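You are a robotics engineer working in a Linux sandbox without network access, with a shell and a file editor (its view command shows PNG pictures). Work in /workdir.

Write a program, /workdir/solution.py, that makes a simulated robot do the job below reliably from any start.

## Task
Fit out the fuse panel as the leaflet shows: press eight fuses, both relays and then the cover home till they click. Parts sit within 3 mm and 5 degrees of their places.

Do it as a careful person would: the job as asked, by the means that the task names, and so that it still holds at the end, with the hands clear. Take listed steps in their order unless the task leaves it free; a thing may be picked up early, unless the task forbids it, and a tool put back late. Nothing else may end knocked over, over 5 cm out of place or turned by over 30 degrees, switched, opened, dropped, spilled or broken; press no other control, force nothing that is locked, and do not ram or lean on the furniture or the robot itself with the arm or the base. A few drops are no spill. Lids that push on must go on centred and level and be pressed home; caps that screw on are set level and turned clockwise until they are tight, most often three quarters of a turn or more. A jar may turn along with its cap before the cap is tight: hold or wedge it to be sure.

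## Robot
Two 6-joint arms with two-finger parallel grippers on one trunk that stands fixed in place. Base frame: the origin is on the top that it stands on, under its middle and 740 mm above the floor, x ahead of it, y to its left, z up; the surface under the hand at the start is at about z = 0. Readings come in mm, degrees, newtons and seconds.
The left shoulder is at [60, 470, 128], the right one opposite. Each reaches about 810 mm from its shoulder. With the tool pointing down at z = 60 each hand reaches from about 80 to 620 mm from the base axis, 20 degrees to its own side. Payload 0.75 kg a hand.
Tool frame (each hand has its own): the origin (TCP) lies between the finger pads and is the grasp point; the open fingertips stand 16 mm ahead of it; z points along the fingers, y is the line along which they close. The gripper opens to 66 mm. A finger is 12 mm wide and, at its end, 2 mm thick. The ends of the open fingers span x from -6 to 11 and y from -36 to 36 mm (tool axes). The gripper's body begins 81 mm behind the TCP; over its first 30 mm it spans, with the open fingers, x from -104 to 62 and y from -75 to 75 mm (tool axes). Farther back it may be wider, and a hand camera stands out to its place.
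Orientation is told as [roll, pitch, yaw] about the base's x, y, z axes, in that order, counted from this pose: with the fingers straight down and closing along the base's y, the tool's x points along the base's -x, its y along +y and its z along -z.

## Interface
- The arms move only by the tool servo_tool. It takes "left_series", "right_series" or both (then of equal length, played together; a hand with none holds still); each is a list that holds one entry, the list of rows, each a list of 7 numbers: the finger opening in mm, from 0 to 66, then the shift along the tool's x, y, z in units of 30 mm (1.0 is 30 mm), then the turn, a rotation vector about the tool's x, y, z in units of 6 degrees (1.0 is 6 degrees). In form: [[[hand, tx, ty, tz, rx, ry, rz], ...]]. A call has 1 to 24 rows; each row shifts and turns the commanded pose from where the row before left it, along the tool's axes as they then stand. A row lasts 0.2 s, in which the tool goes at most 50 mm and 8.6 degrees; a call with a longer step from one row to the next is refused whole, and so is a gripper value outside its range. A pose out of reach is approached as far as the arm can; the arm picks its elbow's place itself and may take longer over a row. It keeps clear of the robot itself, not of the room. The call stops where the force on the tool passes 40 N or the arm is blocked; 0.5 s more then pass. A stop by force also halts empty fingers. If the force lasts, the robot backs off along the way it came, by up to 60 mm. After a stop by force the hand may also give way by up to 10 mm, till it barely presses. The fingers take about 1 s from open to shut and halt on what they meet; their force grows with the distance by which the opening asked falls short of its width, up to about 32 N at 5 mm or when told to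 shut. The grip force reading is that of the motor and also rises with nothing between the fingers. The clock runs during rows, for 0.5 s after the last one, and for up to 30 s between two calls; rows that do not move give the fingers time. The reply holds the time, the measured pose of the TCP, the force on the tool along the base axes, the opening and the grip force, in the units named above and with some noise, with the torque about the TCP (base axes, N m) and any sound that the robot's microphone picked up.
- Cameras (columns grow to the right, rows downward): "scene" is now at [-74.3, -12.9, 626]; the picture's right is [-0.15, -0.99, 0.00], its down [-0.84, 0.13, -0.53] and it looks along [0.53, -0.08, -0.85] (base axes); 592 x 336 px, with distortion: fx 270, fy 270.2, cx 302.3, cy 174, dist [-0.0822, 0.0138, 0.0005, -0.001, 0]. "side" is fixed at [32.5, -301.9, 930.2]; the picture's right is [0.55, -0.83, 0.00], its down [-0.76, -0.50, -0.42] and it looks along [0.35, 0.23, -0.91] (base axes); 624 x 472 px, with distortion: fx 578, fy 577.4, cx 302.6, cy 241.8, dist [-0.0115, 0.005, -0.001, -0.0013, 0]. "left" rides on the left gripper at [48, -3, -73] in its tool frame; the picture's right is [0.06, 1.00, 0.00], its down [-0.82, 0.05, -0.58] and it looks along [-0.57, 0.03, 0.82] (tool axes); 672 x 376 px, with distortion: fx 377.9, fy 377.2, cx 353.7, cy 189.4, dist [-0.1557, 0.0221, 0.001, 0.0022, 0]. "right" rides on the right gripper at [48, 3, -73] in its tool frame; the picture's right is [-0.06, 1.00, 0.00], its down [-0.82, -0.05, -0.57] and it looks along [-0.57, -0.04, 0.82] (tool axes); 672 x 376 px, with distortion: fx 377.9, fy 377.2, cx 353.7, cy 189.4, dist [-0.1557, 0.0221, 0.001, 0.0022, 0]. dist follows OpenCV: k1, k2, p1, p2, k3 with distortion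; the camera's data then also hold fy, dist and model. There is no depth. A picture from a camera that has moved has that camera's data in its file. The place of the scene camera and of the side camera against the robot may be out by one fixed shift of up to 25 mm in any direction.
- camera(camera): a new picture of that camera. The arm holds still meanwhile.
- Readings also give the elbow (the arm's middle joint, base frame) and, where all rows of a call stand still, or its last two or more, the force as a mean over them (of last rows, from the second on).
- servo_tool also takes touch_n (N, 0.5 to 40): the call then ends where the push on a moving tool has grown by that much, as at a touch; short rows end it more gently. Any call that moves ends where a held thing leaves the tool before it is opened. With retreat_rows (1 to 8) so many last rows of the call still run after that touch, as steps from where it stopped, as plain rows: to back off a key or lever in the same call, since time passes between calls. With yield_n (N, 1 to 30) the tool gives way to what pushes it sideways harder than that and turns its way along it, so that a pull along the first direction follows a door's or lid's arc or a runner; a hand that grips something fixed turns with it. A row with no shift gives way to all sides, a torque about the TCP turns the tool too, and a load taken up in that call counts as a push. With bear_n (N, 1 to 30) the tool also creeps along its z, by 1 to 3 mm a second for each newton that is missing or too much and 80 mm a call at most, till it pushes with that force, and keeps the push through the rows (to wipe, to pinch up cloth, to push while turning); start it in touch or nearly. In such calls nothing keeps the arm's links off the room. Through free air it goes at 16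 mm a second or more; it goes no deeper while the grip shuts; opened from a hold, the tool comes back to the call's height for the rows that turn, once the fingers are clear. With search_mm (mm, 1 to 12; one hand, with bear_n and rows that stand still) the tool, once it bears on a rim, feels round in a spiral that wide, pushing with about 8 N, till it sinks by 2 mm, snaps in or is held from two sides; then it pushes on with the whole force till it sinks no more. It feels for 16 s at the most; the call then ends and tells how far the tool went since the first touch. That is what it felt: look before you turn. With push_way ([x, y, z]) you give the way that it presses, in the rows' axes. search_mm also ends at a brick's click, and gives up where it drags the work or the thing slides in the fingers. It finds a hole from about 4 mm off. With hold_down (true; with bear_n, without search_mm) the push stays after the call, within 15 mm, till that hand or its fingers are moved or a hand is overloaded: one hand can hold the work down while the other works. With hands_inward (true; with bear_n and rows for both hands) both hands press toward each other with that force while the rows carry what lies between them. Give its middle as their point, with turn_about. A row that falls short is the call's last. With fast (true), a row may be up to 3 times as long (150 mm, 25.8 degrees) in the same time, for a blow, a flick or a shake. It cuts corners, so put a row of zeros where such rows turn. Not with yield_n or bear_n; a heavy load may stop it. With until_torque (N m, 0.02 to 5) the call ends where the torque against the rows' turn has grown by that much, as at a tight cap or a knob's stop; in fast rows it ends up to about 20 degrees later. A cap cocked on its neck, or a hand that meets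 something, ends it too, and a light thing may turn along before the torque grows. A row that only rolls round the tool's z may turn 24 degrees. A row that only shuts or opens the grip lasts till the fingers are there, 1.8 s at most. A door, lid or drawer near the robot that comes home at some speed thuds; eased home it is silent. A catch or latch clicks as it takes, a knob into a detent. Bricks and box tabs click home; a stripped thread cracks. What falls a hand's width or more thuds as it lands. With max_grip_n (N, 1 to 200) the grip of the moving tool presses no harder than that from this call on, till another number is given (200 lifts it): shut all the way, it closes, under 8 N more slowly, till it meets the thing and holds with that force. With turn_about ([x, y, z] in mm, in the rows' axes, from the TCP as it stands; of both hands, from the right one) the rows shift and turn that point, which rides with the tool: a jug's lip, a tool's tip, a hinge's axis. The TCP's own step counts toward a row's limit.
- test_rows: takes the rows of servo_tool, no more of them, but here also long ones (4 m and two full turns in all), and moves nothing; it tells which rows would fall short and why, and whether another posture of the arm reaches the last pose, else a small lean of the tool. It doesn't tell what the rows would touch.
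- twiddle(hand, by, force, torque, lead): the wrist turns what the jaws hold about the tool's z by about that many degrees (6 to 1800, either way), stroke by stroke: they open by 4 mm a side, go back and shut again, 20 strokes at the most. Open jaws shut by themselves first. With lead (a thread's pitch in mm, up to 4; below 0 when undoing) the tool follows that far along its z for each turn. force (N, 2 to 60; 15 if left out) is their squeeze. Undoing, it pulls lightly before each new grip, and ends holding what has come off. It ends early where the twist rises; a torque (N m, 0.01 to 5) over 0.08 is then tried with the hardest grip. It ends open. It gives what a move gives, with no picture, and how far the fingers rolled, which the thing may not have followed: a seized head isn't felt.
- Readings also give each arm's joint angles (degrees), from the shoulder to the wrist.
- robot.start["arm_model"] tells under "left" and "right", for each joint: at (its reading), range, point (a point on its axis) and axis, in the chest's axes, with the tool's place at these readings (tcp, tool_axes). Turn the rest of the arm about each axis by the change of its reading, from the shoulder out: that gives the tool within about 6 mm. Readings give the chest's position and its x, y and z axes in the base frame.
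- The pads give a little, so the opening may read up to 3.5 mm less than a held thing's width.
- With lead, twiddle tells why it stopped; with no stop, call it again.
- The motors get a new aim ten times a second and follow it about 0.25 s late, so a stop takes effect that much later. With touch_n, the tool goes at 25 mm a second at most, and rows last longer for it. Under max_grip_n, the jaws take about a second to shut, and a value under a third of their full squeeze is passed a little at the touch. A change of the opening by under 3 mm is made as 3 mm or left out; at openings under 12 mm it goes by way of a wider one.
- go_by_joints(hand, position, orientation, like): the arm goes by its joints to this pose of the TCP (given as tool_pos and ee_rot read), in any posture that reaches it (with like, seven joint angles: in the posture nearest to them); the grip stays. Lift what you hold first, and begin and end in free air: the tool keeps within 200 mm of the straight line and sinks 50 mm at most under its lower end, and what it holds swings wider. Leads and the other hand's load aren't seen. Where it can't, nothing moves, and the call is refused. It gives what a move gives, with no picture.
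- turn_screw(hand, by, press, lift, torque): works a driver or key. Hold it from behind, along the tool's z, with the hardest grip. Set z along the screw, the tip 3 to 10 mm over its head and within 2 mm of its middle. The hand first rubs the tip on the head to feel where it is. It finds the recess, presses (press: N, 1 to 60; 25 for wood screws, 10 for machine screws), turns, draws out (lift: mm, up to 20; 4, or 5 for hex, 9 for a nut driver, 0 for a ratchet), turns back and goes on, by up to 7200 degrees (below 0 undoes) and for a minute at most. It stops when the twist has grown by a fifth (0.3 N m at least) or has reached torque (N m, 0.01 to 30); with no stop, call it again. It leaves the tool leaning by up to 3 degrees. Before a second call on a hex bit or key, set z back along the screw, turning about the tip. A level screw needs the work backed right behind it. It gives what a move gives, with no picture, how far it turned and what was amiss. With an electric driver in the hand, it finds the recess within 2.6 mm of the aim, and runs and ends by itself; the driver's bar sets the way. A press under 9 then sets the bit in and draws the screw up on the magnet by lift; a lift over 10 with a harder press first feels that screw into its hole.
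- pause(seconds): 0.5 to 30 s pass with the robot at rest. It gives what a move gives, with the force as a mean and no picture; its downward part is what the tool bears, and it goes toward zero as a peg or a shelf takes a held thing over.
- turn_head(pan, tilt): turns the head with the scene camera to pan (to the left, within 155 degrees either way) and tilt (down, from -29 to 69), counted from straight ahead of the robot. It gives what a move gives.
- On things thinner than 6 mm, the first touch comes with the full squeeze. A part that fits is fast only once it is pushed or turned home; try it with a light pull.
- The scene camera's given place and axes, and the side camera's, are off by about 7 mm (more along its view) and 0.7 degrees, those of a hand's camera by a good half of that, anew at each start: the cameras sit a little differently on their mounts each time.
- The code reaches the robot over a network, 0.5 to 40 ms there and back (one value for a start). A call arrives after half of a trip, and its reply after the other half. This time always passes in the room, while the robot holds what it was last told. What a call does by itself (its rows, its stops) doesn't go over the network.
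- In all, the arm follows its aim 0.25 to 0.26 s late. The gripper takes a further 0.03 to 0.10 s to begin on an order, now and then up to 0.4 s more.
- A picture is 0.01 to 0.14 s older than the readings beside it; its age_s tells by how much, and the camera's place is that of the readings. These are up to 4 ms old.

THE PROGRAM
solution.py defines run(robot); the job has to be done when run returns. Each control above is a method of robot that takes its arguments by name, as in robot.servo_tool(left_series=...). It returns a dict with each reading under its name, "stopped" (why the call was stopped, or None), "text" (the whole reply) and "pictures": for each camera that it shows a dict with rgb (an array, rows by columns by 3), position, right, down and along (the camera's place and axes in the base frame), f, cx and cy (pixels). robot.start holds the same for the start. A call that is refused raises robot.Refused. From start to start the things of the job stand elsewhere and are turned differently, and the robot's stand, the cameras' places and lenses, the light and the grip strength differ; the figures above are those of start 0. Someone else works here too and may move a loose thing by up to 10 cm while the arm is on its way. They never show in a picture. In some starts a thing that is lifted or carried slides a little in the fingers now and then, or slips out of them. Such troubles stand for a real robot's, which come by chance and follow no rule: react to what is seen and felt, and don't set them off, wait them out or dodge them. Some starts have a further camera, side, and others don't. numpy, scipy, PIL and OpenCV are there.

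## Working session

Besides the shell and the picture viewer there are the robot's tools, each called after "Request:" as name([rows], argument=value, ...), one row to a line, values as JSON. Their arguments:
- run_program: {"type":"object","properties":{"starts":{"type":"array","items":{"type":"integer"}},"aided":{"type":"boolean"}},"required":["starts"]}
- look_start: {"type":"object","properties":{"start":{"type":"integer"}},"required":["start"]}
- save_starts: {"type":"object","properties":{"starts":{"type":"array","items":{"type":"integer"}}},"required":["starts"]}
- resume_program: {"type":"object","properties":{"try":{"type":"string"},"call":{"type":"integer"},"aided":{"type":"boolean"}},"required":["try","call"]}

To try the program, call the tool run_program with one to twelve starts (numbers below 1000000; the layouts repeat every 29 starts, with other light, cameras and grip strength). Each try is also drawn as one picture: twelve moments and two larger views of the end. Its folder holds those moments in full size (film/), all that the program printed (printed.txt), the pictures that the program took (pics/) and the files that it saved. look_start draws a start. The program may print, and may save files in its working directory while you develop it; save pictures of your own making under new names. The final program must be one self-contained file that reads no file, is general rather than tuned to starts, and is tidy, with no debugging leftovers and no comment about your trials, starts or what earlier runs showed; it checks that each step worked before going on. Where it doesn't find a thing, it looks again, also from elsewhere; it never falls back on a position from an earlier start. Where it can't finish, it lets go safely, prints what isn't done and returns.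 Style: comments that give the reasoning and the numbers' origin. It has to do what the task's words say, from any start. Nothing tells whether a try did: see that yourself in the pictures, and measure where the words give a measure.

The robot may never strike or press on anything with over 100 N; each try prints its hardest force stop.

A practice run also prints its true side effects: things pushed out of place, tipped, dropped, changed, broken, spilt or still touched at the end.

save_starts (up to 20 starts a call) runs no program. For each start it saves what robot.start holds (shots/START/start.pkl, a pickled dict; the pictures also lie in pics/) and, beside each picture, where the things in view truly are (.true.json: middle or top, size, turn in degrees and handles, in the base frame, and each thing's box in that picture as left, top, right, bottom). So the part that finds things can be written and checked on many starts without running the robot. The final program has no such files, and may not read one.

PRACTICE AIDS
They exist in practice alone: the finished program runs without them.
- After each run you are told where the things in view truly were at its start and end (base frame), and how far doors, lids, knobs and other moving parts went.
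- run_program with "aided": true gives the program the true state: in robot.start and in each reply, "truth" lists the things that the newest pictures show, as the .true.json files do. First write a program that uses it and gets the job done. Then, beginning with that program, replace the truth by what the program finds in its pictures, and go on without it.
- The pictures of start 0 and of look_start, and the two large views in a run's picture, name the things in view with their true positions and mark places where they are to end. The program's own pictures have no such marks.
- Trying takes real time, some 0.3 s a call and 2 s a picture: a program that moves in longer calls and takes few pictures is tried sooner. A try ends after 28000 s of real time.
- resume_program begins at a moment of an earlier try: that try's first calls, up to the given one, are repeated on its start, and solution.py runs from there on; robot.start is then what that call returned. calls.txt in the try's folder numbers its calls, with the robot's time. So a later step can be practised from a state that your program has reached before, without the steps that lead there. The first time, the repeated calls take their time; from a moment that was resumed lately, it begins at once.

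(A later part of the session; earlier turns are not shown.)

```bash
cd /workdir && cat src/j_parts.py src/k_locate.py src/l_fixtures.py src/m_survey.py
```

```text
# ---------------------------------------------------------------- telling the parts apart

# What makes a patch worth a closer look, against the table's grey: the span of hues in degrees, and
# the least chroma. Wood has the hue of orange, but under half its chroma.
COLOURS = {"red": (-15, 9, 0.25), "brown": (9, 25, 0.13), "orange": (25, 41, 0.44), "yellow": (41, 65, 0.3),
           "green": (105, 165, 0.18), "blue": (-165, -118, 0.25)}


def hue_and_chroma(tone):
    red, green, blue = np.moveaxis(tone, -1, 0)
    return np.arctan2(0.866 * (green - blue), red - (green + blue) / 2) / DEG, np.ptp(tone, axis=-1)


def colour_of(face, views):
    """The name of a fuse, by a grid of points on one of its faces in some close views.

    With the pictures' gamma undone, glare adds the same to each channel and leaves hue and chroma
    alone. Brown, which is only a dark orange, then has a chroma of 0.3, the others of 0.7 to 2.
    """
    hue, chroma = hue_and_chroma(np.median([view.sample(view.tone, face) ** 2.2 for view in views], axis=(0, 1, 2)))
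    hues = {"red": -1, "orange": 20, "yellow": 46, "green": 129, "blue": -131}
    return "brown" if chroma < 0.55 and abs(hue) < 90 else min(hues, key=lambda name: abs(hues[name] - hue))


def body_layer(name, view):
    """What fit_outline needs to find a part's edges: its own hue, or for a relay its darkness."""
    if name == "relay":
        return view, 1.1 - view.tone.mean(2), 0.05, RELAY.solids
    own = np.mean(COLOURS[name][:2]) * DEG
    return view, view.tone @ np.float32(np.cos(own - vec(0, 120, 240) * DEG)), 0.04, FUSE.solids


def head_layer(name, view):
    """The same for the face of its head alone: a relay's label is white, a fuse outshines the panel."""
    if name == "relay":
        return view, view.tone.mean(2), 0.05, [RELAY.head]
    return view, body_layer(name, view)[1] + 0.5 * view.tone.max(2), 0.045, [FUSE.head]


def painted(view, blocks, grow):
    """A mask of the pixels that show some blocks, each made larger by `grow`."""
    mask = np.zeros(view.clear.shape, np.uint8)
    for p, box in blocks:
        points = apply(p, skin(np.array(box) + vec(-grow, grow), 25))
        local = apply(inv(view.pose), points)
        points = points[local[:, 2] > 0.45 * norm(local)]
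        if len(points) > 2:
            cv2.fillConvexPoly(mask, cv2.convexHull(view.project(points).round().astype(np.int32)), 1)
    return mask > 0


class Blob:
    """A patch of a part's colour: where its line of sight comes to rest, and how large it is there."""

    def __init__(self, name, view, contour, room):
        self.name, self.view = name, view
        self.rim = cv2.convexHull(contour)[:, 0]
        self.rays = view.rays(self.rim)[:, :2].astype(np.float32)
        moments = cv2.moments(self.rays * 1000)
        self.ray = view.pose[:3, :3] @ vec(moments["m10"] / moments["m00"], moments["m01"] / moments["m00"], 1000) / 1000
        half = shape_of(name).half[2]
        # It lies on the highest top that is under its line of sight.
        self.level = max(level for level in LEVELS if level <= room.top_under(self.at(level + half)))
        self.point = self.at(self.level + half)

    def at(self, height):
        eye = self.view.pose[:3, 3]
        return eye + self.ray * (height - eye[2]) / min(self.ray[2], -0.05)

    def sides(self, point):
        """Its least and greatest side in mm, if it were at that point."""
        return np.sort(cv2.minAreaRect(self.rays * 1000)[1]) / 1000 * apply(inv(self.view.pose), point)[2]


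def blobs_in(view, room):
    """All patches that may be a loose part, and the dark bars that may be the cover's handle."""
    scale = view.focal[0] / view.pose[2, 3]  # pixels to the mm
    hue, chroma = hue_and_chroma(cv2.GaussianBlur(view.tone, (0, 0), 0.7))
    masks = [(name, (hue > low) & (hue <= high) & (chroma > least), chroma + 0.05) for name, (low, high, least) in COLOURS.items()]
    grey = cv2.blur(view.tone.max(2), (2, 2))
    table = np.where(painted(view, room.tops()[1:], 2.5) | (view.clear < 1), np.float32(1), grey)
    ground = np.minimum(cv2.morphologyEx(table, cv2.MORPH_CLOSE, np.ones((int(45 * scale),) * 2)), 1.1)  # wipes out a relay
    # A relay in the board's shadow only stands out at a darker level.
    masks += [("relay", (table < share * ground) & (chroma < 0.13), 1 / (grey + 0.02)) for share in 0.66 * 0.88 ** np.arange(9)]
    inside = cv2.erode(view.clear, np.ones((5, 5)), borderValue=0)
    blobs = []
    for name, mask, strength in masks:
        size = int((3 if name == "relay" else 1.2) * scale + 2) | 1
        mask = cv2.morphologyEx(np.uint8(mask), cv2.MORPH_OPEN, np.ones((size, size)))
        for contour in cv2.findContours(mask, cv2.RETR_EXTERNAL, cv2.CHAIN_APPROX_NONE)[0]:
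            rim = np.float32(contour[:, 0])
            if cv2.contourArea(contour) < 25 or read_at(inside, rim[None]).mean() < 0.85:
                continue
            outward = (rim - rim.mean(0)) / (norm(rim - rim.mean(0))[:, None] + 1e-6)
            inner, outer, beyond = (np.log(read_at(strength, (rim + way * outward)[None]) + 1e-3) for way in (-2, 2.5, 7))
            blob = Blob(name, view, contour, room)
            blob.sharp = np.median(inner - outer - np.clip(outer - beyond, 0, 0.15)) > 0.3  # unlike a shadow
            short, long = blob.sides(blob.point)
            if name == "relay" and blob.sharp and abs(blob.sides(blob.at(HANDLE_TOP))[1] - 48) < 9 and 7 < short < 30:
                blob.name, blob.point = "cover", blob.at(HANDLE_TOP - 3)
            elif not ((12 < short < 34 and 18 < long < 40) if name == "relay" else (blob.sharp and 2.5 < short < 20 and 11 < long < 26)):
                continue
            if (within(blob.point, TABLE.mean(0)[:2], np.ptp(TABLE, axis=0)[:2] / 2 + 40)
                    and not hidden(view.pose[:3, 3], blob.point[None], room.surroundings())[0]
                    and all(other.name != blob.name or norm(other.point - blob.point) > 10 or blob.sharp > other.sharp for other in blobs)):
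                blobs.append(blob)
    return blobs

# ---------------------------------------------------------------- how a part lies

# Heading, pitch and roll in degrees: a part rests on one of its faces, or leans about one of its edges.
RESTING = [(heading, *tip) for heading in range(0, 180, 3) for tip in ((0, 0), (90, 0), (0, 90))]
LEANING = [(heading, *tip) for heading in range(0, 180, 5) for angle in (-65, -52, -40, -28, -16, 16, 28, 40, 52, 65)
           for tip in ((angle, 0), (0, angle))]


def match_turns(name, view, centre, axes):
    """Slide the outline of the part's body, turned in each of many ways, over the picture's edges.

    Returns for each turn how well it fits at best (0 to 1), and the pixel of its middle there.
    """
    half, reach = shape_of(name).half, 60 + int(20 * view.focal[0] / norm(centre - view.pose[:3, 3]))
    middle = view.project(centre).round()
    window = middle + grid((-reach, reach), (-reach, reach), 1, 0)[..., :2]
    _, image, floor, _ = body_layer(name, view)
    patch = read_at(image, window)
    if name == "relay":  # in the shade its edges are faint, but as large a share of the light
        patch = -0.5 * np.log(np.maximum(1.1 - patch, 0.02))
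    slope = -np.stack(np.gradient(cv2.GaussianBlur(patch, (0, 0), 0.9) - cv2.GaussianBlur(patch, (0, 0), 3)), -1)
    ways = np.arange(24) * 15 * DEG
    facing = np.maximum(slope @ np.array([np.cos(ways), np.sin(ways)]) / (norm(slope)[..., None] + 1e-9), 0) ** 6
    maps = np.moveaxis(facing, -1, 0) * norm(slope) / (norm(slope) + 0.15 * floor) * read_at(view.clear, window)
    either = maps + np.roll(maps, 12, axis=0)  # edges between faces, and a relay's against deep shade, go either way
    maps = np.float32([np.maximum(maps, either * (0.7 if name == "relay" else 0)), either]).ravel()

    # A box shows six edges between a face that is seen and one that is not, and three between seen faces.
    seen = np.sign((view.pose[:3, 3] - centre) @ axes + 1e-9) * half
    ends = np.array([[seen * np.roll((end, *sides), k) for end in (-1, 1)] for sides in ((1, -1), (-1, 1), (1, 1)) for k in range(3)])
    ends = view.project(centre + np.einsum("nij,eknj->neki", axes, ends)) - middle
    along = ends[:, :, 1] - ends[:, :, 0]
    normal = along[..., ::-1] * vec(1, -1)
    normal *= np.sign((normal * ends.sum(2)).sum(-1))[..., None]
    which = np.round(np.arctan2(normal[..., 1], normal[..., 0]) / (15 * DEG)).astype(int) % 24 + np.repeat((0, 0, 24), 3)
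    points = (ends[:, :, :1] + along[:, :, None] * np.linspace(0.1, 0.9, 6)[:, None]).round().astype(int) + reach
    size = 2 * reach + 1
    index = (which[..., None] * size + points[..., 0]) * size + points[..., 1]
    slides = grid((-15, 15), (-15, 15), 1, 0)[..., :2].reshape(-1, 2).astype(int)
    lengths = norm(along) * np.repeat((1, 1, 0.4), 3)
    weights = np.repeat(lengths / lengths.sum(1, keepdims=True) / 6, 6, axis=1)
    scores = np.array([weight @ maps[rows.reshape(-1, 1) + slides @ (size, 1)] for weight, rows in zip(weights, index)])
    return scores.max(1), view.project(centre) + slides[scores.argmax(1)]


def pin_contrast(shape, view, p):
    """How clearly two bright or dark pins, with a gap between, stand out of the part's foot."""
    middle, half, height = shape.pins
    side = np.sign(apply(inv(p), view.pose[:3, 3])[2])
    along = np.linspace(shape.body[0, 1] + 2, shape.whole[0, 1] - 1.2, 5)
    strips = apply(p, [[(x, y, side * height) for x in along] for y in (-middle - half - 1.6, -middle, 0, middle, middle + half + 1.6)])
    if not view.shows(view.project(strips.reshape(-1, 3))).all():
        return 0.0
    level = view.sample(view.tone, strips).mean(1)
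    steps = level[[1, 1, 3, 3]] - level[[0, 2, 2, 4]]
    typical = steps.mean(0)
    return max(np.sort(steps @ typical)[:2].mean() / (norm(typical) * np.sqrt(3) + 1e-6), 0) / level.mean()


def locate(name, sights, level, props):
    """A part's pose from close sights (view, rough middle), lying on that level among `props`.

    Returns the pose, how well its outline fits, and by how much the pins favour this way round.
    """
    shape, rough = shape_of(name), sights[0][1]
    turns = RESTING + LEANING * bool(distances(rough[None], props)[0] < shape.whole[0, 1] * 0.7 + 4)
    axes = Rotation.from_euler("ZYX", turns, degrees=True).as_matrix()
    matches = [match_turns(name, *sight, axes) for sight in sights]
    fit = np.mean([scores for scores, _ in matches], axis=0)
    merit = fit + 0.04 * (axes[:, 2, 2] > 0.999)  # nearly all parts lie flat
    options = []
    for _ in range(10):
        k = merit.argmax()
        for turned in (axes[k], axes[k] @ rot(Z * np.pi)):  # the body looks the same from both ends
            height = level - ((shape.points - shape.middle) @ turned[2]).min()
            # The views disagree by a mm or two, and more if the height is wrong; the steeper ones depend less on it.
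            points = np.array([view.hit(pixels[k], height) for (view, _), (_, pixels) in zip(sights, matches)])
            middle = np.average(points, axis=0, weights=[view.pose[2, 2] ** 8 + 1e-9 for view, _ in sights])
            p = pose(turned, middle - turned @ shape.middle)
            pins = sum(pin_contrast(shape, view, shifted(p, point - middle)) for (view, _), point in zip(sights, points))
            # It can neither be inside a prop nor lean on thin air, and a fuse stands on its blades only in a slot.
            apart = distances(apply(p, shape.points), props).min()
            on_blades = shape is FUSE and turned[2, 0] < -0.99 and not level
            odd = max(-apart - 1.5, (apart - 2.5) * (k >= len(RESTING)), 3 * on_blades, 0)
            doubt = 0.06 * min(odd, 3) + 0.02 * norm(points - points.mean(0)).mean()
            options.append((merit[k] + 0.3 * min(pins, 0.35) - doubt, p, fit[k], pins))
        merit[np.abs((axes * axes[k]).sum(1)).min(1) > np.cos(14 * DEG)] = -1
    _, best, quality, pins = max(options, key=lambda option: option[0])
    rival = max([0] + [other for _, p, fits, other in options if p[:3, 0] @ best[:3, 0] < 0.3 and fits > quality - 0.15])
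    return best if best[2, 2] >= 0 else best @ pose(rot(X * np.pi)), quality, pins - rival

# ---------------------------------------------------------------- the holder and the leaflet

# The holder's two rows of slots, five for fuses and one for a relay: middles and half sizes.
SLOTS = [((x, y), (3, 10)) for x in (-92, -56, -20, 16, 52) for y in (-21, 21)] + [((94, y), (7, 9)) for y in (-21, 21)]

# The leaflet's drawing "from above" is a dark rectangle on the white card.
DRAWING = apply(LEAFLET_FACE, corners_of(((0, 0), (-193.7, -56.2), (26, 110.5))))


def find_holder(views, room):
    """Lay all pictures flat at the height of its top, and slide a drawing of its slots over them."""
    def best_fit(frame, spans, step, yaws):
        half = np.full(2, 120.0) if np.ptp(yaws) > 1 else vec(120, 50)
        area = apply(frame, grid(*(spans + np.c_[-half, half]), step, HOLDER[2][1]))
        ink, count = 0, 1e-3
        for view in views:
            light = view.sample(cv2.GaussianBlur(view.rgb.mean(2), (0, 0), 0.7), area) + 8
            usable = view.sample(view.clear * ~painted(view, room.tops()[:3], 5), area) > 0.99
            light[~usable] = 8
            ground = cv2.morphologyEx(light, cv2.MORPH_CLOSE, np.ones((int(22 / step) | 1,) * 2))
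            ink, count = ink + np.clip(np.log(ground / light), 0, 0.6) * usable, count + usable
        stencil, fits = grid(*np.c_[-half, half], step, 0), []
        for yaw in yaws:
            drawing = np.float32(np.any([within(stencil @ rot(Z * yaw), *slot) for slot in SLOTS], axis=0))
            scores = cv2.matchTemplate(np.float32(ink / count), cv2.GaussianBlur(drawing, (0, 0), 1.5 / step), cv2.TM_CCOEFF_NORMED)
            place = spans[:, 0] + step * np.array(np.unravel_index(scores.argmax(), scores.shape))
            fits.append((scores.max(), frame @ flat_pose(*place, yaw)))
        return max(fits, key=lambda fit: fit[0])

    score, rough = best_fit(np.eye(4), np.c_[TABLE.min(0), TABLE.max(0)][:2], 2.5, np.arange(-90, 90, 2.5) * DEG)
    fits = [best_fit(rough @ flat_pose(0, 0, turn), np.tile((-14, 14), (2, 1)), 0.7, np.arange(-3, 3.1, 0.4) * DEG)
            for turn in (0, np.pi)]
    score, found = max(fits, key=lambda fit: fit[0])
    return found if score > 0.4 else None


def find_leaflet(views, guess):
    """The pose of the leaflet's foot, from its drawing; None if that is not seen near the guess."""
    layers = [(view, 1 - view.rgb[..., 2] / np.percentile(view.rgb[view.clear > 0][:, 2], 85), 0.1, [DRAWING]) for view in views]
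    ring = np.array([DRAWING.mean(0) + share * (corner + way * (other - corner) - DRAWING.mean(0)) for share in (0.85, 1.15)
                     for corner, other in zip(DRAWING[[0, 1, 3, 2]], DRAWING[[1, 3, 2, 0]]) for way in np.arange(0, 1, 0.1)])
    shifts = grid((-80, 80), (-80, 80), 4, 0).reshape(-1, 1, 3)
    scores = sum((view.sample(dark * view.clear, apply(guess, ring + shifts))
                  - 0.35 * view.sample(view.clear, apply(guess, ring + shifts))) @ np.repeat((1, -1), 40) for view, dark, *_ in layers)
    start = nudged(guess, np.r_[shifts[scores.argmax(), 0], 0, 0, 0])
    found, shares = fit_outline(layers, start, vec(10, 10, 0.5, 0.2 * DEG, 0.2 * DEG, 8 * DEG), (14, 10, 6, 3))
    return flat_pose(*found[:2, 3], yaw_of(found)) if max(shares) > 0.3 else None


def darkness(view):
    return 1.3 - cv2.GaussianBlur(view.tone.mean(2), (0, 0), 0.7)


def fit_cover(view, prior, doubt, walls=True, reaches=(10, 7, 4, 2)):
    """Fit the cover by its dark handle and by its walls, which are a little darker than the table.

    Returns the pose and the shares of the handle's and of the walls' outline that were found.
    """
    dark = darkness(view)
    layers = [(view, dark, 0.05, [corners_of(COVER_HANDLE)]), (view, dark, 0.025, [corners_of(COVER)])]
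    return fit_outline(layers[:1 + walls], prior, doubt, reaches)


def locate_cover(blob):
    """The cover's pose from a view of its handle, and how well the walls bear it out."""
    rim = blob.view.hit(blob.rim, HANDLE_TOP - 3)[:, :2]
    middle, (length, width), angle = cv2.minAreaRect(np.float32(rim))
    doubt = vec(4, 4, 0.5, 0.2 * DEG, 0.2 * DEG, 8 * DEG)
    rough, _ = fit_cover(blob.view, flat_pose(*middle, (angle + 90 * (width > length)) * DEG), doubt, walls=False)
    found, shares = fit_cover(blob.view, rough, doubt)
    return flat_pose(*found[:2, 3], yaw_of(found)), min(shares)

# ---------------------------------------------------------------- looking over the table

def sweep(arms, room, spots, distance):
    """Yield pictures, each of as many unseen spots as may be, till all in reach have been seen."""
    unseen = np.ones(len(spots), bool)
    targets = np.unique((spots / 90).round() * 90, axis=0)
    for arm in arms:
        blank = arm.framed(arm.robot.start["pictures"][arm.side], OPEN)
        margin = int(2 * 14 * blank.focal[0] / distance)  # so that a part on the spot shows whole
        blank.clear = cv2.erode(blank.clear, np.ones((margin, margin)), borderValue=0)
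        hands, shown = [], []
        for target in targets:
            for hand in vantages(arm, room, target, distance, (35, 15), 30):
                camera = hand @ inv(arm.tips)
                sight = spots - camera[:3, 3]
                seen = unseen & blank.shows(blank.project(spots, camera)) & (sight[:, 2] < -0.7 * norm(sight))
                seen[seen] = ~hidden(camera[:3, 3], spots[seen], room.fixtures())
                hands.append(hand)
                shown.append(seen)
        joints = np.array([arm.joints_for(hand) for hand in hands])
        while hands:
            gains = (np.array(shown) & unseen).sum(1)
            if gains.max() < max(3, 0.03 * unseen.sum()):
                break
            park_others(arms, arm, room)
            choice = (gains / (2 + np.abs(joints - arm.q).max(1))).argmax()
            unseen &= ~shown[choice]
            yield look_from(arm, room, hands[choice])


def park_others(arms, arm, room):
    for other in arms:
        if other is not arm:
            park(other, room)


def nearest_first(arms, point):
    return sorted(arms, key=lambda arm: norm(apply(arm.base, arm.chain.shoulder) - point))


def close_look(arms, room, point, distance, unlike=()):
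    """A view of a point by whichever arm gets there; None if neither does."""
    for arm in nearest_first(arms, point):
        park_others(arms, arm, room)
        view = watch(arm, room, point, distance, unlike)
        if view:
            return view
    return None


def blob_near(view, room, name, point, reach):
    blobs = [blob for blob in blobs_in(view, room) if blob.name == name and norm(blob.point - point) < reach]
    return min(blobs, key=lambda blob: norm(blob.point - point), default=None)


def examine(arms, room, name, point, level, view=None):
    """Measure the part that seems to lie there, from up to three sides; None if it is no such part.

    A close view that is already at hand may be enough, if it leaves no doubt.
    """
    sights, enough = [], 1 if view else 2
    while len(sights) < 3:
        view = view or close_look(arms, room, point, 175, [seen for seen, _ in sights])
        if view is None:
            return None
        blob = blob_near(view, room, name, point, 10 if sights else 22)
        sights.append((view, blob.point if blob else point))
        found, quality, pins = locate(name, sights, level, room.props())
        dbg('  examine', name, len(sights), blob is not None, apply(found, shape_of(name).middle), found[2, :3], round(quality, 2), round(pins, 2))  #D
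        if quality < 0.3 and len(sights) > 2 - enough:
            return None
        point, view = apply(found, shape_of(name).middle) if quality > 0.3 else point, None
        if len(sights) >= enough and quality > 0.6 - 0.05 * len(sights) and pins > 0.12 / len(sights):
            break
    face = apply(found, grid((3, 10), (-6, 6), 1, FUSE.half[2]))
    miscalled = name != "relay" and found[2, 2] > 0.99 and colour_of(face, [seen for seen, _ in sights]) != name
    if miscalled: dbg('  MISCALLED', name, colour_of(face, [seen for seen, _ in sights]))  #D
    return Part(name, found) if quality > 0.4 and not miscalled else None


def examine_cover(arms, room, point):
    views = []
    for distance in (260, 300):
        view = close_look(arms, room, point, distance, views)
        blob = view and blob_near(view, room, "cover", point, 25)
        if blob:
            found, share = locate_cover(blob)
            dbg('  cover', found[:2, 3], yaw_of(found) / DEG, share)  #D
            if share > 0.3:
                return found
        views += [view] if view else []
    return None


def candidates_in(views, room):
    """Patches that may be something that is lacking: the cover's handle first, then the likeliest."""
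    rated = []
    for blob in (blob for view in views for blob in blobs_in(view, room) if room.lacks(blob.name)):
        if blob.name == "cover":
            rated.append((blob, locate_cover(blob)[1] - 0.2))
        else:
            _, quality, pins = locate(blob.name, [(blob.view, blob.point)], blob.level, room.props())
            rated.append((blob, quality + min(pins, 0.3) + 0.1 * blob.sharp - 0.45))

    def promise(candidate):
        blob, merit = candidate
        alike = [m for other, m in rated if other.name == blob.name and norm(other.point - blob.point) < 15]
        dud = any(norm(blob.point - place) < 15 for place in room.duds)
        return blob.name == "cover", not dud, np.mean(alike) * min(len(alike), 3) ** 0.5 + 0.01 * merit

    return [blob for blob, merit in sorted(rated, key=promise, reverse=True) if merit > -0.1]


def search(arms, room, middle, radius, distance):
    """Look over the table round a point for all that is lacking, and put what is found in the room."""
    spots = TABLE[norm((TABLE - middle)[:, :2]) < radius]
    spots = spots + np.outer([room.top_under(spot) + 4 for spot in spots], Z)
    spots = spots[distances(spots, room.surroundings()) > 3]
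    if room.lacks("cover"):
        spots = np.vstack([spots, spots[::3] * vec(1, 1, 0) + Z * HANDLE_TOP])
    views = list(sweep(arms, room, spots, distance))
    dbg('search', middle, radius, len(views))  #D
    if room.holder is None:
        room.holder = find_holder(views, room)
        dbg('holder', None if room.holder is None else room.holder[:2, 3])  #D
    tried = [(part.name, part.middle) for part in room.parts]
    for blob in candidates_in(views, room):
        if not room.lacks(blob.name) or any(name == blob.name and norm(blob.point - place) < 14 for name, place in tried):
            continue
        if blob.name == "cover":
            room.cover = found = examine_cover(arms, room, blob.point)
        elif room.cover is not None and hidden(blob.view.pose[:3, 3], blob.point[None], [(room.cover, COVER_HANDLE)])[0]:
            continue
        else:
            found = examine(arms, room, blob.name, blob.point, blob.level)
            if found and all(norm(found.middle - part.middle) > 4 for part in room.parts):
                room.parts.append(found)
                tried.append((found.name, found.middle))
        tried.append((blob.name, blob.point))
        if found is None:
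            room.duds.append(blob.point)
```

```bash
cd /workdir && cat src/n_choose.py src/o_handle.py
```

```text
# ---------------------------------------------------------------- choosing grips

def fittings(arms, shape, seat):
    """The arms that can stand a part in that seat, each with its grip; the one with more play first.

    A steeper grip keeps the waist off its stop; beyond 50 degrees the camera would touch the table.
    """
    ways = []
    for arm in arms:
        options = []
        for tilt in vec(45, 47.5, 50) * DEG:
            grip = upright_grip(shape, tilt)
            margin = min(arm.chain.margin(arm.joints_for(shifted(seat @ grip, Z * up))) for up in (0, 40))
            options.append((min(margin, 5 * DEG) - 0.1 * tilt, margin, arm, grip))
        ways.append(max(options, key=lambda option: option[0]))
    return [(arm, grip) for _, margin, arm, grip in sorted(ways, key=lambda way: -way[0]) if margin > 1.5 * DEG]


def lies_ready(arm, room, part, grip):
    """Whether the part lies flat and free, so that the arm can take it the way it must be held."""
    flat = part.pose[2, 2] > 0.995 and distances(apply(part.pose, part.shape.points) + Z * 5, room.blocks(part)).min() > 4
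    return flat and takeable(arm, room, part, part.pose, grip, 3 * DEG)


def plan_fetch(arms, room, part, goals, flat):
    """The surest way to pinch a part and lay it in one of some poses: (arm, hand, opening, hand at the goal).

    With `flat`, only ways count that leave it tipped far enough to fall on its broad face.
    """
    for hand, gap in fetch_grips(part) if goals else ():
        if flat and abs((laid_down(part.shape, hand, part.pose, goals[0]) @ inv(hand) @ part.pose)[2, 2]) < 0.5:
            continue
        for arm in arms:
            if room.allows(arm, hand, gap, part):
                for lying in goals:
                    put = laid_down(part.shape, hand, part.pose, lying)
                    if room.allows(arm, put, gap, part):
                        return arm, hand, gap, put
    return None


def plan_drag(arms, room, part):
    """A way to draw a part out of a corner under the shut fingertips: (arm, hand, shift)."""
    points, blocks = apply(part.pose, part.shape.points), room.blocks(part)
    on_top = part.middle + Z * (part.shape.half / (np.abs(part.pose[2, :3]) + 1e-6)).min()
    shifts = [rot(Z * way) @ X * length for way in np.arange(0, 360, 15) * DEG for length in (20, 35, 50)]
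    now = distances(points + Z, blocks).min()
    shifts = [shift for shift in shifts
              if all(distances(points + Z + shift * share, blocks).min() > min(now, 2) - 0.7 for share in np.arange(0.1, 1.05, 0.1))]
    gain = [min(distances((on_top + shift + 10 * Z)[None], blocks)[0], 35) - 0.05 * norm(shift) for shift in shifts]
    for k in np.argsort(gain)[::-1][:12]:
        for slant in vec(0, 12, 24) * DEG:
            for way in np.arange(0, 360, 45 if slant else 360) * DEG:
                for yaw in np.arange(0, 360, 30) * DEG:
                    axes = rot(rot(Z * way) @ X * slant) @ pointing_down(yaw)
                    hand = pose(axes, on_top + Z * TIP_HALF * abs(axes[2, 0]))
                    for arm in arms:
                        if all(room.allows(arm, shifted(hand, shifts[k] * share), 0, part) for share in (0, 1, 0.5)):
                            return arm, hand, shifts[k]
    return None


COVER_SEATS = [flat_pose(0, 0, way * 90 * DEG, 28) for way in (-1, 1)]  # round the plate, on the tier
COVER_GAP = 36.0


def plan_cover(arms, room, start, goals):
    """The most upright grip across the handle that gets the cover to one of some poses: (arm, grip, goal)."""
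    for lean in vec(0, 12, -12, 24, 35, -24, 45) * DEG:
        for yaw in (0, np.pi):
            grip = pose(pointing_down(yaw, lean), Z * (COVER[2][1] + 2.5 + TIP_HALF * abs(np.sin(lean))))
            for arm in arms:
                if room.allows(arm, start @ grip, COVER_GAP, COVER):
                    for goal in goals:
                        if room.allows(arm, goal @ grip, COVER_GAP, COVER):
                            return arm, grip, goal
    return None

# ---------------------------------------------------------------- handling a part

# How far a part may be from where it is expected: shifts and turns along the room's or the hand's axes.
LYING = vec(4, 4, 1.0, 0.5 * DEG, 0.5 * DEG, 5 * DEG)
PINCHED = vec(2, 0.7, 2, 1.5 * DEG, 0.3 * DEG, 1.5 * DEG)


def refit(part, view, axes, doubt, reaches=(16, 12, 6, 3, 2)):
    """Correct a part's pose by its outline, with `doubt` along some axes; false if it does not fit."""
    frame = pose(axes, part.middle)
    local = inv(frame) @ part.pose
    sight = part.middle - view.pose[:3, 3]
    layers = [body_layer(part.name, view)]
    if part.shape is RELAY and sight @ part.pose[:3, 0] > 0.7 * norm(sight):
        layers.append(head_layer(part.name, view))
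    layers = [(*layer, [apply(local, solid) for solid in solids]) for *layer, solids in layers]
    fits = []
    for way in (0 * X, X, -X, Y, -Y):  # edges are found from 4 mm off, and it may be farther than that
        fits.append(fit_outline(layers, frame, doubt, reaches, nudged(frame, np.r_[1.3 * way * doubt[:3], 0, 0, 0])))
        if np.mean(fits[-1][1]) > 0.75:
            break
    found, shares = max(fits, key=lambda fit: sum(fit[1]))
    dbg('  refit', TAG[0], np.round(shares, 2), difference(frame, found) / np.repeat((1, DEG), 3)); note(part=found @ local, name=part.name)  #D
    if max(shares) < 0.38:  # glare on a face can take half of the outline away
        return False
    part.pose = found @ local
    return True


def come_down_on(arm, room, part, grip, gap, height, within):
    """Look once more from `height` over the part, then sink the open fingers round it."""
    room.tried.append(part.pose @ grip)
    travel(arm, room, shifted(part.pose @ grip, Z * height), gap)
    level, view = part.pose[2, 3], arm.look()
    blends_in = part.shape is RELAY and part.middle[2] > PLATE_TOP  # on the plate; there the model is good enough
    if not (blends_in or refit(part, view, np.eye(3), LYING)):
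        raise room.lose(part, part.middle, "the part is no longer there")
    # Only a view from the side tells the height. The shadow under the part makes it seem a little lower.
    part.pose[2, 3] = level + 0.8 * (part.pose[2, 3] + 0.6 - level) * (view.pose[2, 2] > -0.5)
    arm.sink(part.pose @ grip, within)
    dbg('  sunk', arm.hand[:3, 3] - (part.pose @ grip)[:3, 3], arm.force)  #D
    if arm.hand[2, 3] > (part.pose @ grip)[2, 3] + 3:
        raise room.lose(part, part.middle, "the fingers landed on something")


def grasp(arm, thing, p, points, squeeze=FULL_GRIP):
    arm.squeeze = squeeze
    arm.rest(1, 0)
    dbg('  gap', arm.gap)  #D
    if arm.gap < 1.5:
        raise arm.room.lose(thing, p[:3, 3], "the fingers shut on nothing")
    arm.held, arm.in_hand = thing, inv(arm.hand) @ p
    arm.load = apply(arm.in_hand, points)


def let_go(arm, gap, rise):
    arm.held, arm.load, arm.squeeze = None, np.zeros((0, 3)), FULL_GRIP
    arm.rest(1, gap)
    arm.rise(rise)


def look_again(arms, arm, room, part, point):
    """Measure how a part has come to lie, beginning with the view from where the hand is."""
    part.pose = shifted(part.pose, point - part.middle)
    found = examine(arms, room, part.name, point, room.top_under(point), arm.look())
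    if found is None:
        raise room.lose(part, point, "the part is not where it was left")
    part.pose = found.pose


def lay_down(arms, arm, room, put, gap):
    part = arm.held
    travel(arm, room, shifted(put, Z * 12))
    arm.sink(put, 1.5)
    point = apply(arm.hand, arm.load.mean(0)) * vec(1, 1, 0) + Z * part.shape.half[2]
    let_go(arm, gap, 65)
    look_again(arms, arm, room, part, point)


def drag(arms, room, part, arm, hand, shift):
    """The pads grip better than the table does, so a part follows the tips that press on it."""
    park_others(arms, arm, room)
    TAG[0] = 'drag'  #D
    come_down_on(arm, room, part, inv(part.pose) @ shifted(hand, -Z), 0, 45, 1.0)
    goal = arm.hand[:3, 3] + shift
    for _ in range(3):  # friction holds the soft arm back
        arm.shift((goal - arm.hand[:3, 3]) * vec(0.8, 0.8, 0), pace=4)
        dbg('  drag', arm.hand[:3, 3] - hand[:3, 3], arm.force)  #D
    moved = (arm.hand[:3, 3] - goal + shift) * vec(1, 1, 0)
    arm.shift(Z * 70)
    arm.rest(1, OPEN)
    look_again(arms, arm, room, part, part.middle + moved)


def fetch(arms, room, part, arm, hand, gap, put):
    """Pinch a part as it lies, and lay it where it can be taken properly."""
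    park_others(arms, arm, room)
    TAG[0] = 'pick'  #D
    come_down_on(arm, room, part, inv(part.pose) @ hand, gap, 45, 1.0)
    square = np.abs(hand[:3, 1] @ part.pose[:3, :3]).max() > np.cos(8 * DEG)
    grasp(arm, part, part.pose, corners_of(part.shape.whole), FULL_GRIP if square else LIGHT_GRIP)
    TAG[0] = 'put'  #D
    lay_down(arms, arm, room, put, gap)


def take(arm, room, part, grip):
    """Take a lying part by the sides of its head, and measure how it sits in the fingers."""
    TAG[0] = 'take'  #D
    come_down_on(arm, room, part, grip, part.shape.take_gap, 22, 0.6)
    lying = inv(arm.hand) @ part.pose
    grasp(arm, part, part.pose, corners_of(part.shape.whole))
    if abs(arm.gap - 2 * part.shape.half[1] + 1) > 2:
        raise Setback("the part lies askew in the fingers")
    # The fingers have centred the part and turned it square.
    squared = pose(grip[:3, :3].T, lying[:3, 3] * vec(1, 0, 1))
    arm.shift(Z * 50)
    TAG[0] = 'lift'  #D
    part.pose = arm.hand @ squared
    if not refit(part, arm.look(), arm.hand[:3, :3], PINCHED, (12, 8, 4, 2)):
        raise Setback("the part does not sit in the fingers as it should")
    arm.in_hand = inv(arm.hand) @ part.pose
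    dbg('  grip', grip[:3, 3], inv(arm.in_hand)[:3, 3])  #D


def sight_head(name, view, p, reach):
    """How much of a standing part's head shows near that pose, and the shift to it along the pose's axes."""
    reaches = (16, 10, 6, 3, 2) if name == "relay" else (10, 6, 3, 2)  # the taller part may be farther off
    found, (share,) = fit_outline([head_layer(name, view)], p, vec(0.1, reach, 2, DEG, DEG, DEG), reaches)
    dbg('  head', round(share, 2), difference(p, found)[1:3]); note(part=found, name=name)  #D
    return share, difference(p, found)[:3]


def shows_seated(name, view, seat):
    """Whether a part stands in that seat. One that has toppled there shares under 0.6 of the outline."""
    share, off = sight_head(name, view, shifted(seat, Z), 1.5)
    return share > 0.7 and abs(off[2]) < 1.5


def check_grip(arm, view):
    """Allow for a small slide of the upright part in the fingers; after a large one it is taken anew."""
    name, held = arm.held.name, view.pose @ arm.tips @ arm.in_hand
    share, off = sight_head(name, view, held, 0.75)
    if share < 0.45 or abs(off[2]) > 0.9:
        raise Setback("the part has slid in the fingers")
    face = apply(held, grid((-8, 8), (-1.5, 1.5), 0.5, 0)[..., (2, 0, 1)] + off)
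    if name != "relay" and colour_of(face, [view]) not in (name, "brown"):  # in the hand's shade red may pass for brown
        raise Setback("the fuse in the fingers has another colour")
    # It swings about the middle of the pads, some 15 mm over its head. Less than 0.2 mm is mostly noise.
    swing = rot(-Y * off[2] ** 3 / (off[2] ** 2 + 0.2 ** 2) / 15)
    arm.in_hand = arm.in_hand @ pose(swing, swing @ X * 15 - X * 15)


def fix_by_words(arm):
    """Take a picture over the panel and let its words put the last touch to the arm's model."""
    view = arm.look()
    before = view.pose
    agree = fit_camera(view, (1.5, 0.4 * DEG), (False, False))
    if agree < 2:
        view.pose = before
        agree = fit_camera(view, (4, 0.5 * DEG), (True, True, False, False))
    dbg('  fix', agree, difference(before @ arm.tips, view.pose @ arm.tips) / np.repeat((1, DEG), 3)); note(fitted=view.pose)  #D
    if agree < 2:
        view.pose = before
    arm.trim = view.pose @ inv(before) @ arm.trim
    return view


def press(arm, point, most, clicks, ledge=np.inf):
    """Push straight down at a point, 3 N harder each time, till more clicks than that are heard; then ease off.

    A hand that stalls over the height `ledge` is not pushed on: the part would topple.
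    """
    start, spring, heights = arm.aim, arm.yielding(-Z, point), [arm.hand[2, 3]] * 2
    for force in range(3, most + 1, 3):
        if arm.clicks > clicks:
            break
        arm.play([start + spring * force])
        dbg('  press', force, arm.hand[:3, 3], arm.force, arm.gap)  #D
        heights.append(arm.hand[2, 3])
        stalled = arm.force[2] > 15 and heights[-1] > max(ledge, heights[-3] - 0.6) and force > 3
        if stalled or norm(arm.force) > 33:  # the robot stops by itself at 40 N
            break
    arm.relax()
    return arm.clicks > clicks


def seat_held(arm, seat, entry, point, most, ledge=np.inf):
    """Steer what is held down into its seat, which it enters `entry` higher, and press.

    Returns whether it clicked, and where it was as against the seat when it first met something.
    """
    clicks, goal, lag, met = arm.clicks, seat @ inv(arm.in_hand), 0.0, None
    for _ in range(12):
        height = arm.hand[2, 3] - goal[2, 3] - 2
        arm.steer(shifted(goal, Z * height))
        off = (arm.hand @ arm.in_hand)[:3, 3] - seat[:3, 3]
        lag = max(lag + off[2] - height, 0) * (off[2] < entry)  # higher up only the joints' friction holds it back
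        met = off if met is None or lag < 1 else met
        dbg('  down', round(height, 1), off[:2], round(off[2], 1), arm.force)  #D
        if lag > 4.5 or off[2] < 1 or arm.force[2] > 15 or arm.clicks > clicks:
            break
    return press(arm, point, most, clicks, goal[2, 3] + ledge), met


def likeliest_slot(misses):
    """Where to aim next, from the places at which the pins have landed beside their slot.

    The slot catches them from 1.3 mm off. They are least sure along x, as the part may swing that way.
    """
    places = grid((-3, 3), (-3, 3), 0.25, 0)
    odds = np.exp(-0.5 * norm(places / vec(0.9, 0.5, 1)) ** 2)
    for miss in misses:
        odds *= 1.03 - np.exp(-(norm(places - miss * vec(1, 1, 0)) / 1.3) ** 4)
    return places.reshape(-1, 3)[cv2.GaussianBlur(odds, (0, 0), 3).argmax()]


def insert(arm, room, part, seat):
    """Stand the held part in its socket, press it till it clicks and let go. Returns a view of it there."""
    entry = PLATE_TOP + part.shape.whole[0, 1] - part.shape.seated  # this high over its seat the pins meet the plate
    TAG[0] = 'ins'  #D
    # Over the far row the fingers hide most of the words, so the first look is from between the rows.
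    lookout = shifted(seat @ inv(arm.in_hand), vec(min(-seat[0, 3], 0), 0, entry + 14))
    travel(arm, room, shifted(lookout, Z * 8))
    arm.sink(lookout, 1.5)
    fix_by_words(arm)
    misses, measured = [], arm.in_hand
    while len(misses) < 4:
        aimed = shifted(seat, likeliest_slot(misses))
        arm.sink(shifted(aimed @ inv(arm.in_hand), Z * (entry + 4)))
        arm.in_hand = measured
        check_grip(arm, fix_by_words(arm))
        # Pins that are in their slots have sunk to 4.6 mm over the seat by 15 N.
        clicked, met = seat_held(arm, aimed, entry, seat[:3, 3], 24, ledge=4.8)
        proud = (arm.hand @ arm.in_hand)[2, 3] - seat[2, 3]
        if clicked or (proud < 4 and shows_seated(part.name, fix_by_words(arm), seat)):
            let_go(arm, part.shape.leave_gap, 40)
            part.pose, part.home = seat, clicked
            if not clicked:
                raise room.lose(part, part.middle, "the part stands in its socket but has not clicked")
            TAG[0] = 'up'  #D
            view = fix_by_words(arm)
            arm.trim = np.eye(4)
            return view
        if proud < 4:
            raise Setback("the part has toppled in the fingers")
        misses.append(met + aimed[:3, 3] - seat[:3, 3])
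        dbg('  MISSED', proud, misses[-1], likeliest_slot(misses)); arm.look()  #D
        arm.rise(20)
    raise Setback("the pins do not find their slots")


def look_at_plate(arms, room, point, distance):
    view = close_look(arms, room, point, distance)
    if view is None:
        raise Setback("the camera does not get over the panel")
    fit_camera(view, (4, DEG), (True, True, False, False))
    note(fitted=view.pose)  #D
    return view


def poke(arms, room, part):
    """Press a part that stands in its socket home with the shut fingertips."""
    top = part.pose[:3, 3]
    TAG[0] = 'poke'  #D
    for lean, yaw, arm in product(vec(0, 12, 24) * DEG, vec(90, -90) * DEG, arms):
        hand = pose(pointing_down(yaw, lean), top + Z * (4 + TIP_HALF * np.sin(lean)))  # the tips' edge along its head
        if room.allows(arm, hand, 0, part):
            park_others(arms, arm, room)
            travel(arm, room, shifted(hand, Z * 20), 0)
            arm.sink(shifted(hand, Z * 8))
            fix_by_words(arm)
            clicks = arm.clicks
            arm.sink(shifted(hand, -Z * 3))
            part.home |= press(arm, top, 27, clicks)
            arm.rise(45)
            arm.trim = np.eye(4)
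            break
    if not part.home:
        raise room.lose(part, top, "the part does not click")


def check_seated(arms, room, part, view):
    """See that a part which has clicked stands square in its socket. Pressing on its head rights it.

    Only a relay has the play to lean by 5 degrees, and its head is then 2.4 mm off.
    """
    for again in range(4):
        view = look_at_plate(arms, room, part.pose[:3, 3], 175) if again else view
        share, off = sight_head(part.name, view, shifted(part.pose, Z), 1.5)
        if share > 0.6 and norm(off) < 1.7:
            return
        if again and share < 0.45:
            raise room.lose(part, part.middle, "the part is no longer in its socket")
        if again:
            dbg('LEANS', part.name, off)  #D
            poke(arms, room, part)
    print(f"The {part.name} at {part.pose[0, 3]:.0f}, {part.pose[1, 3]:.0f} mm may lean in its socket")
```

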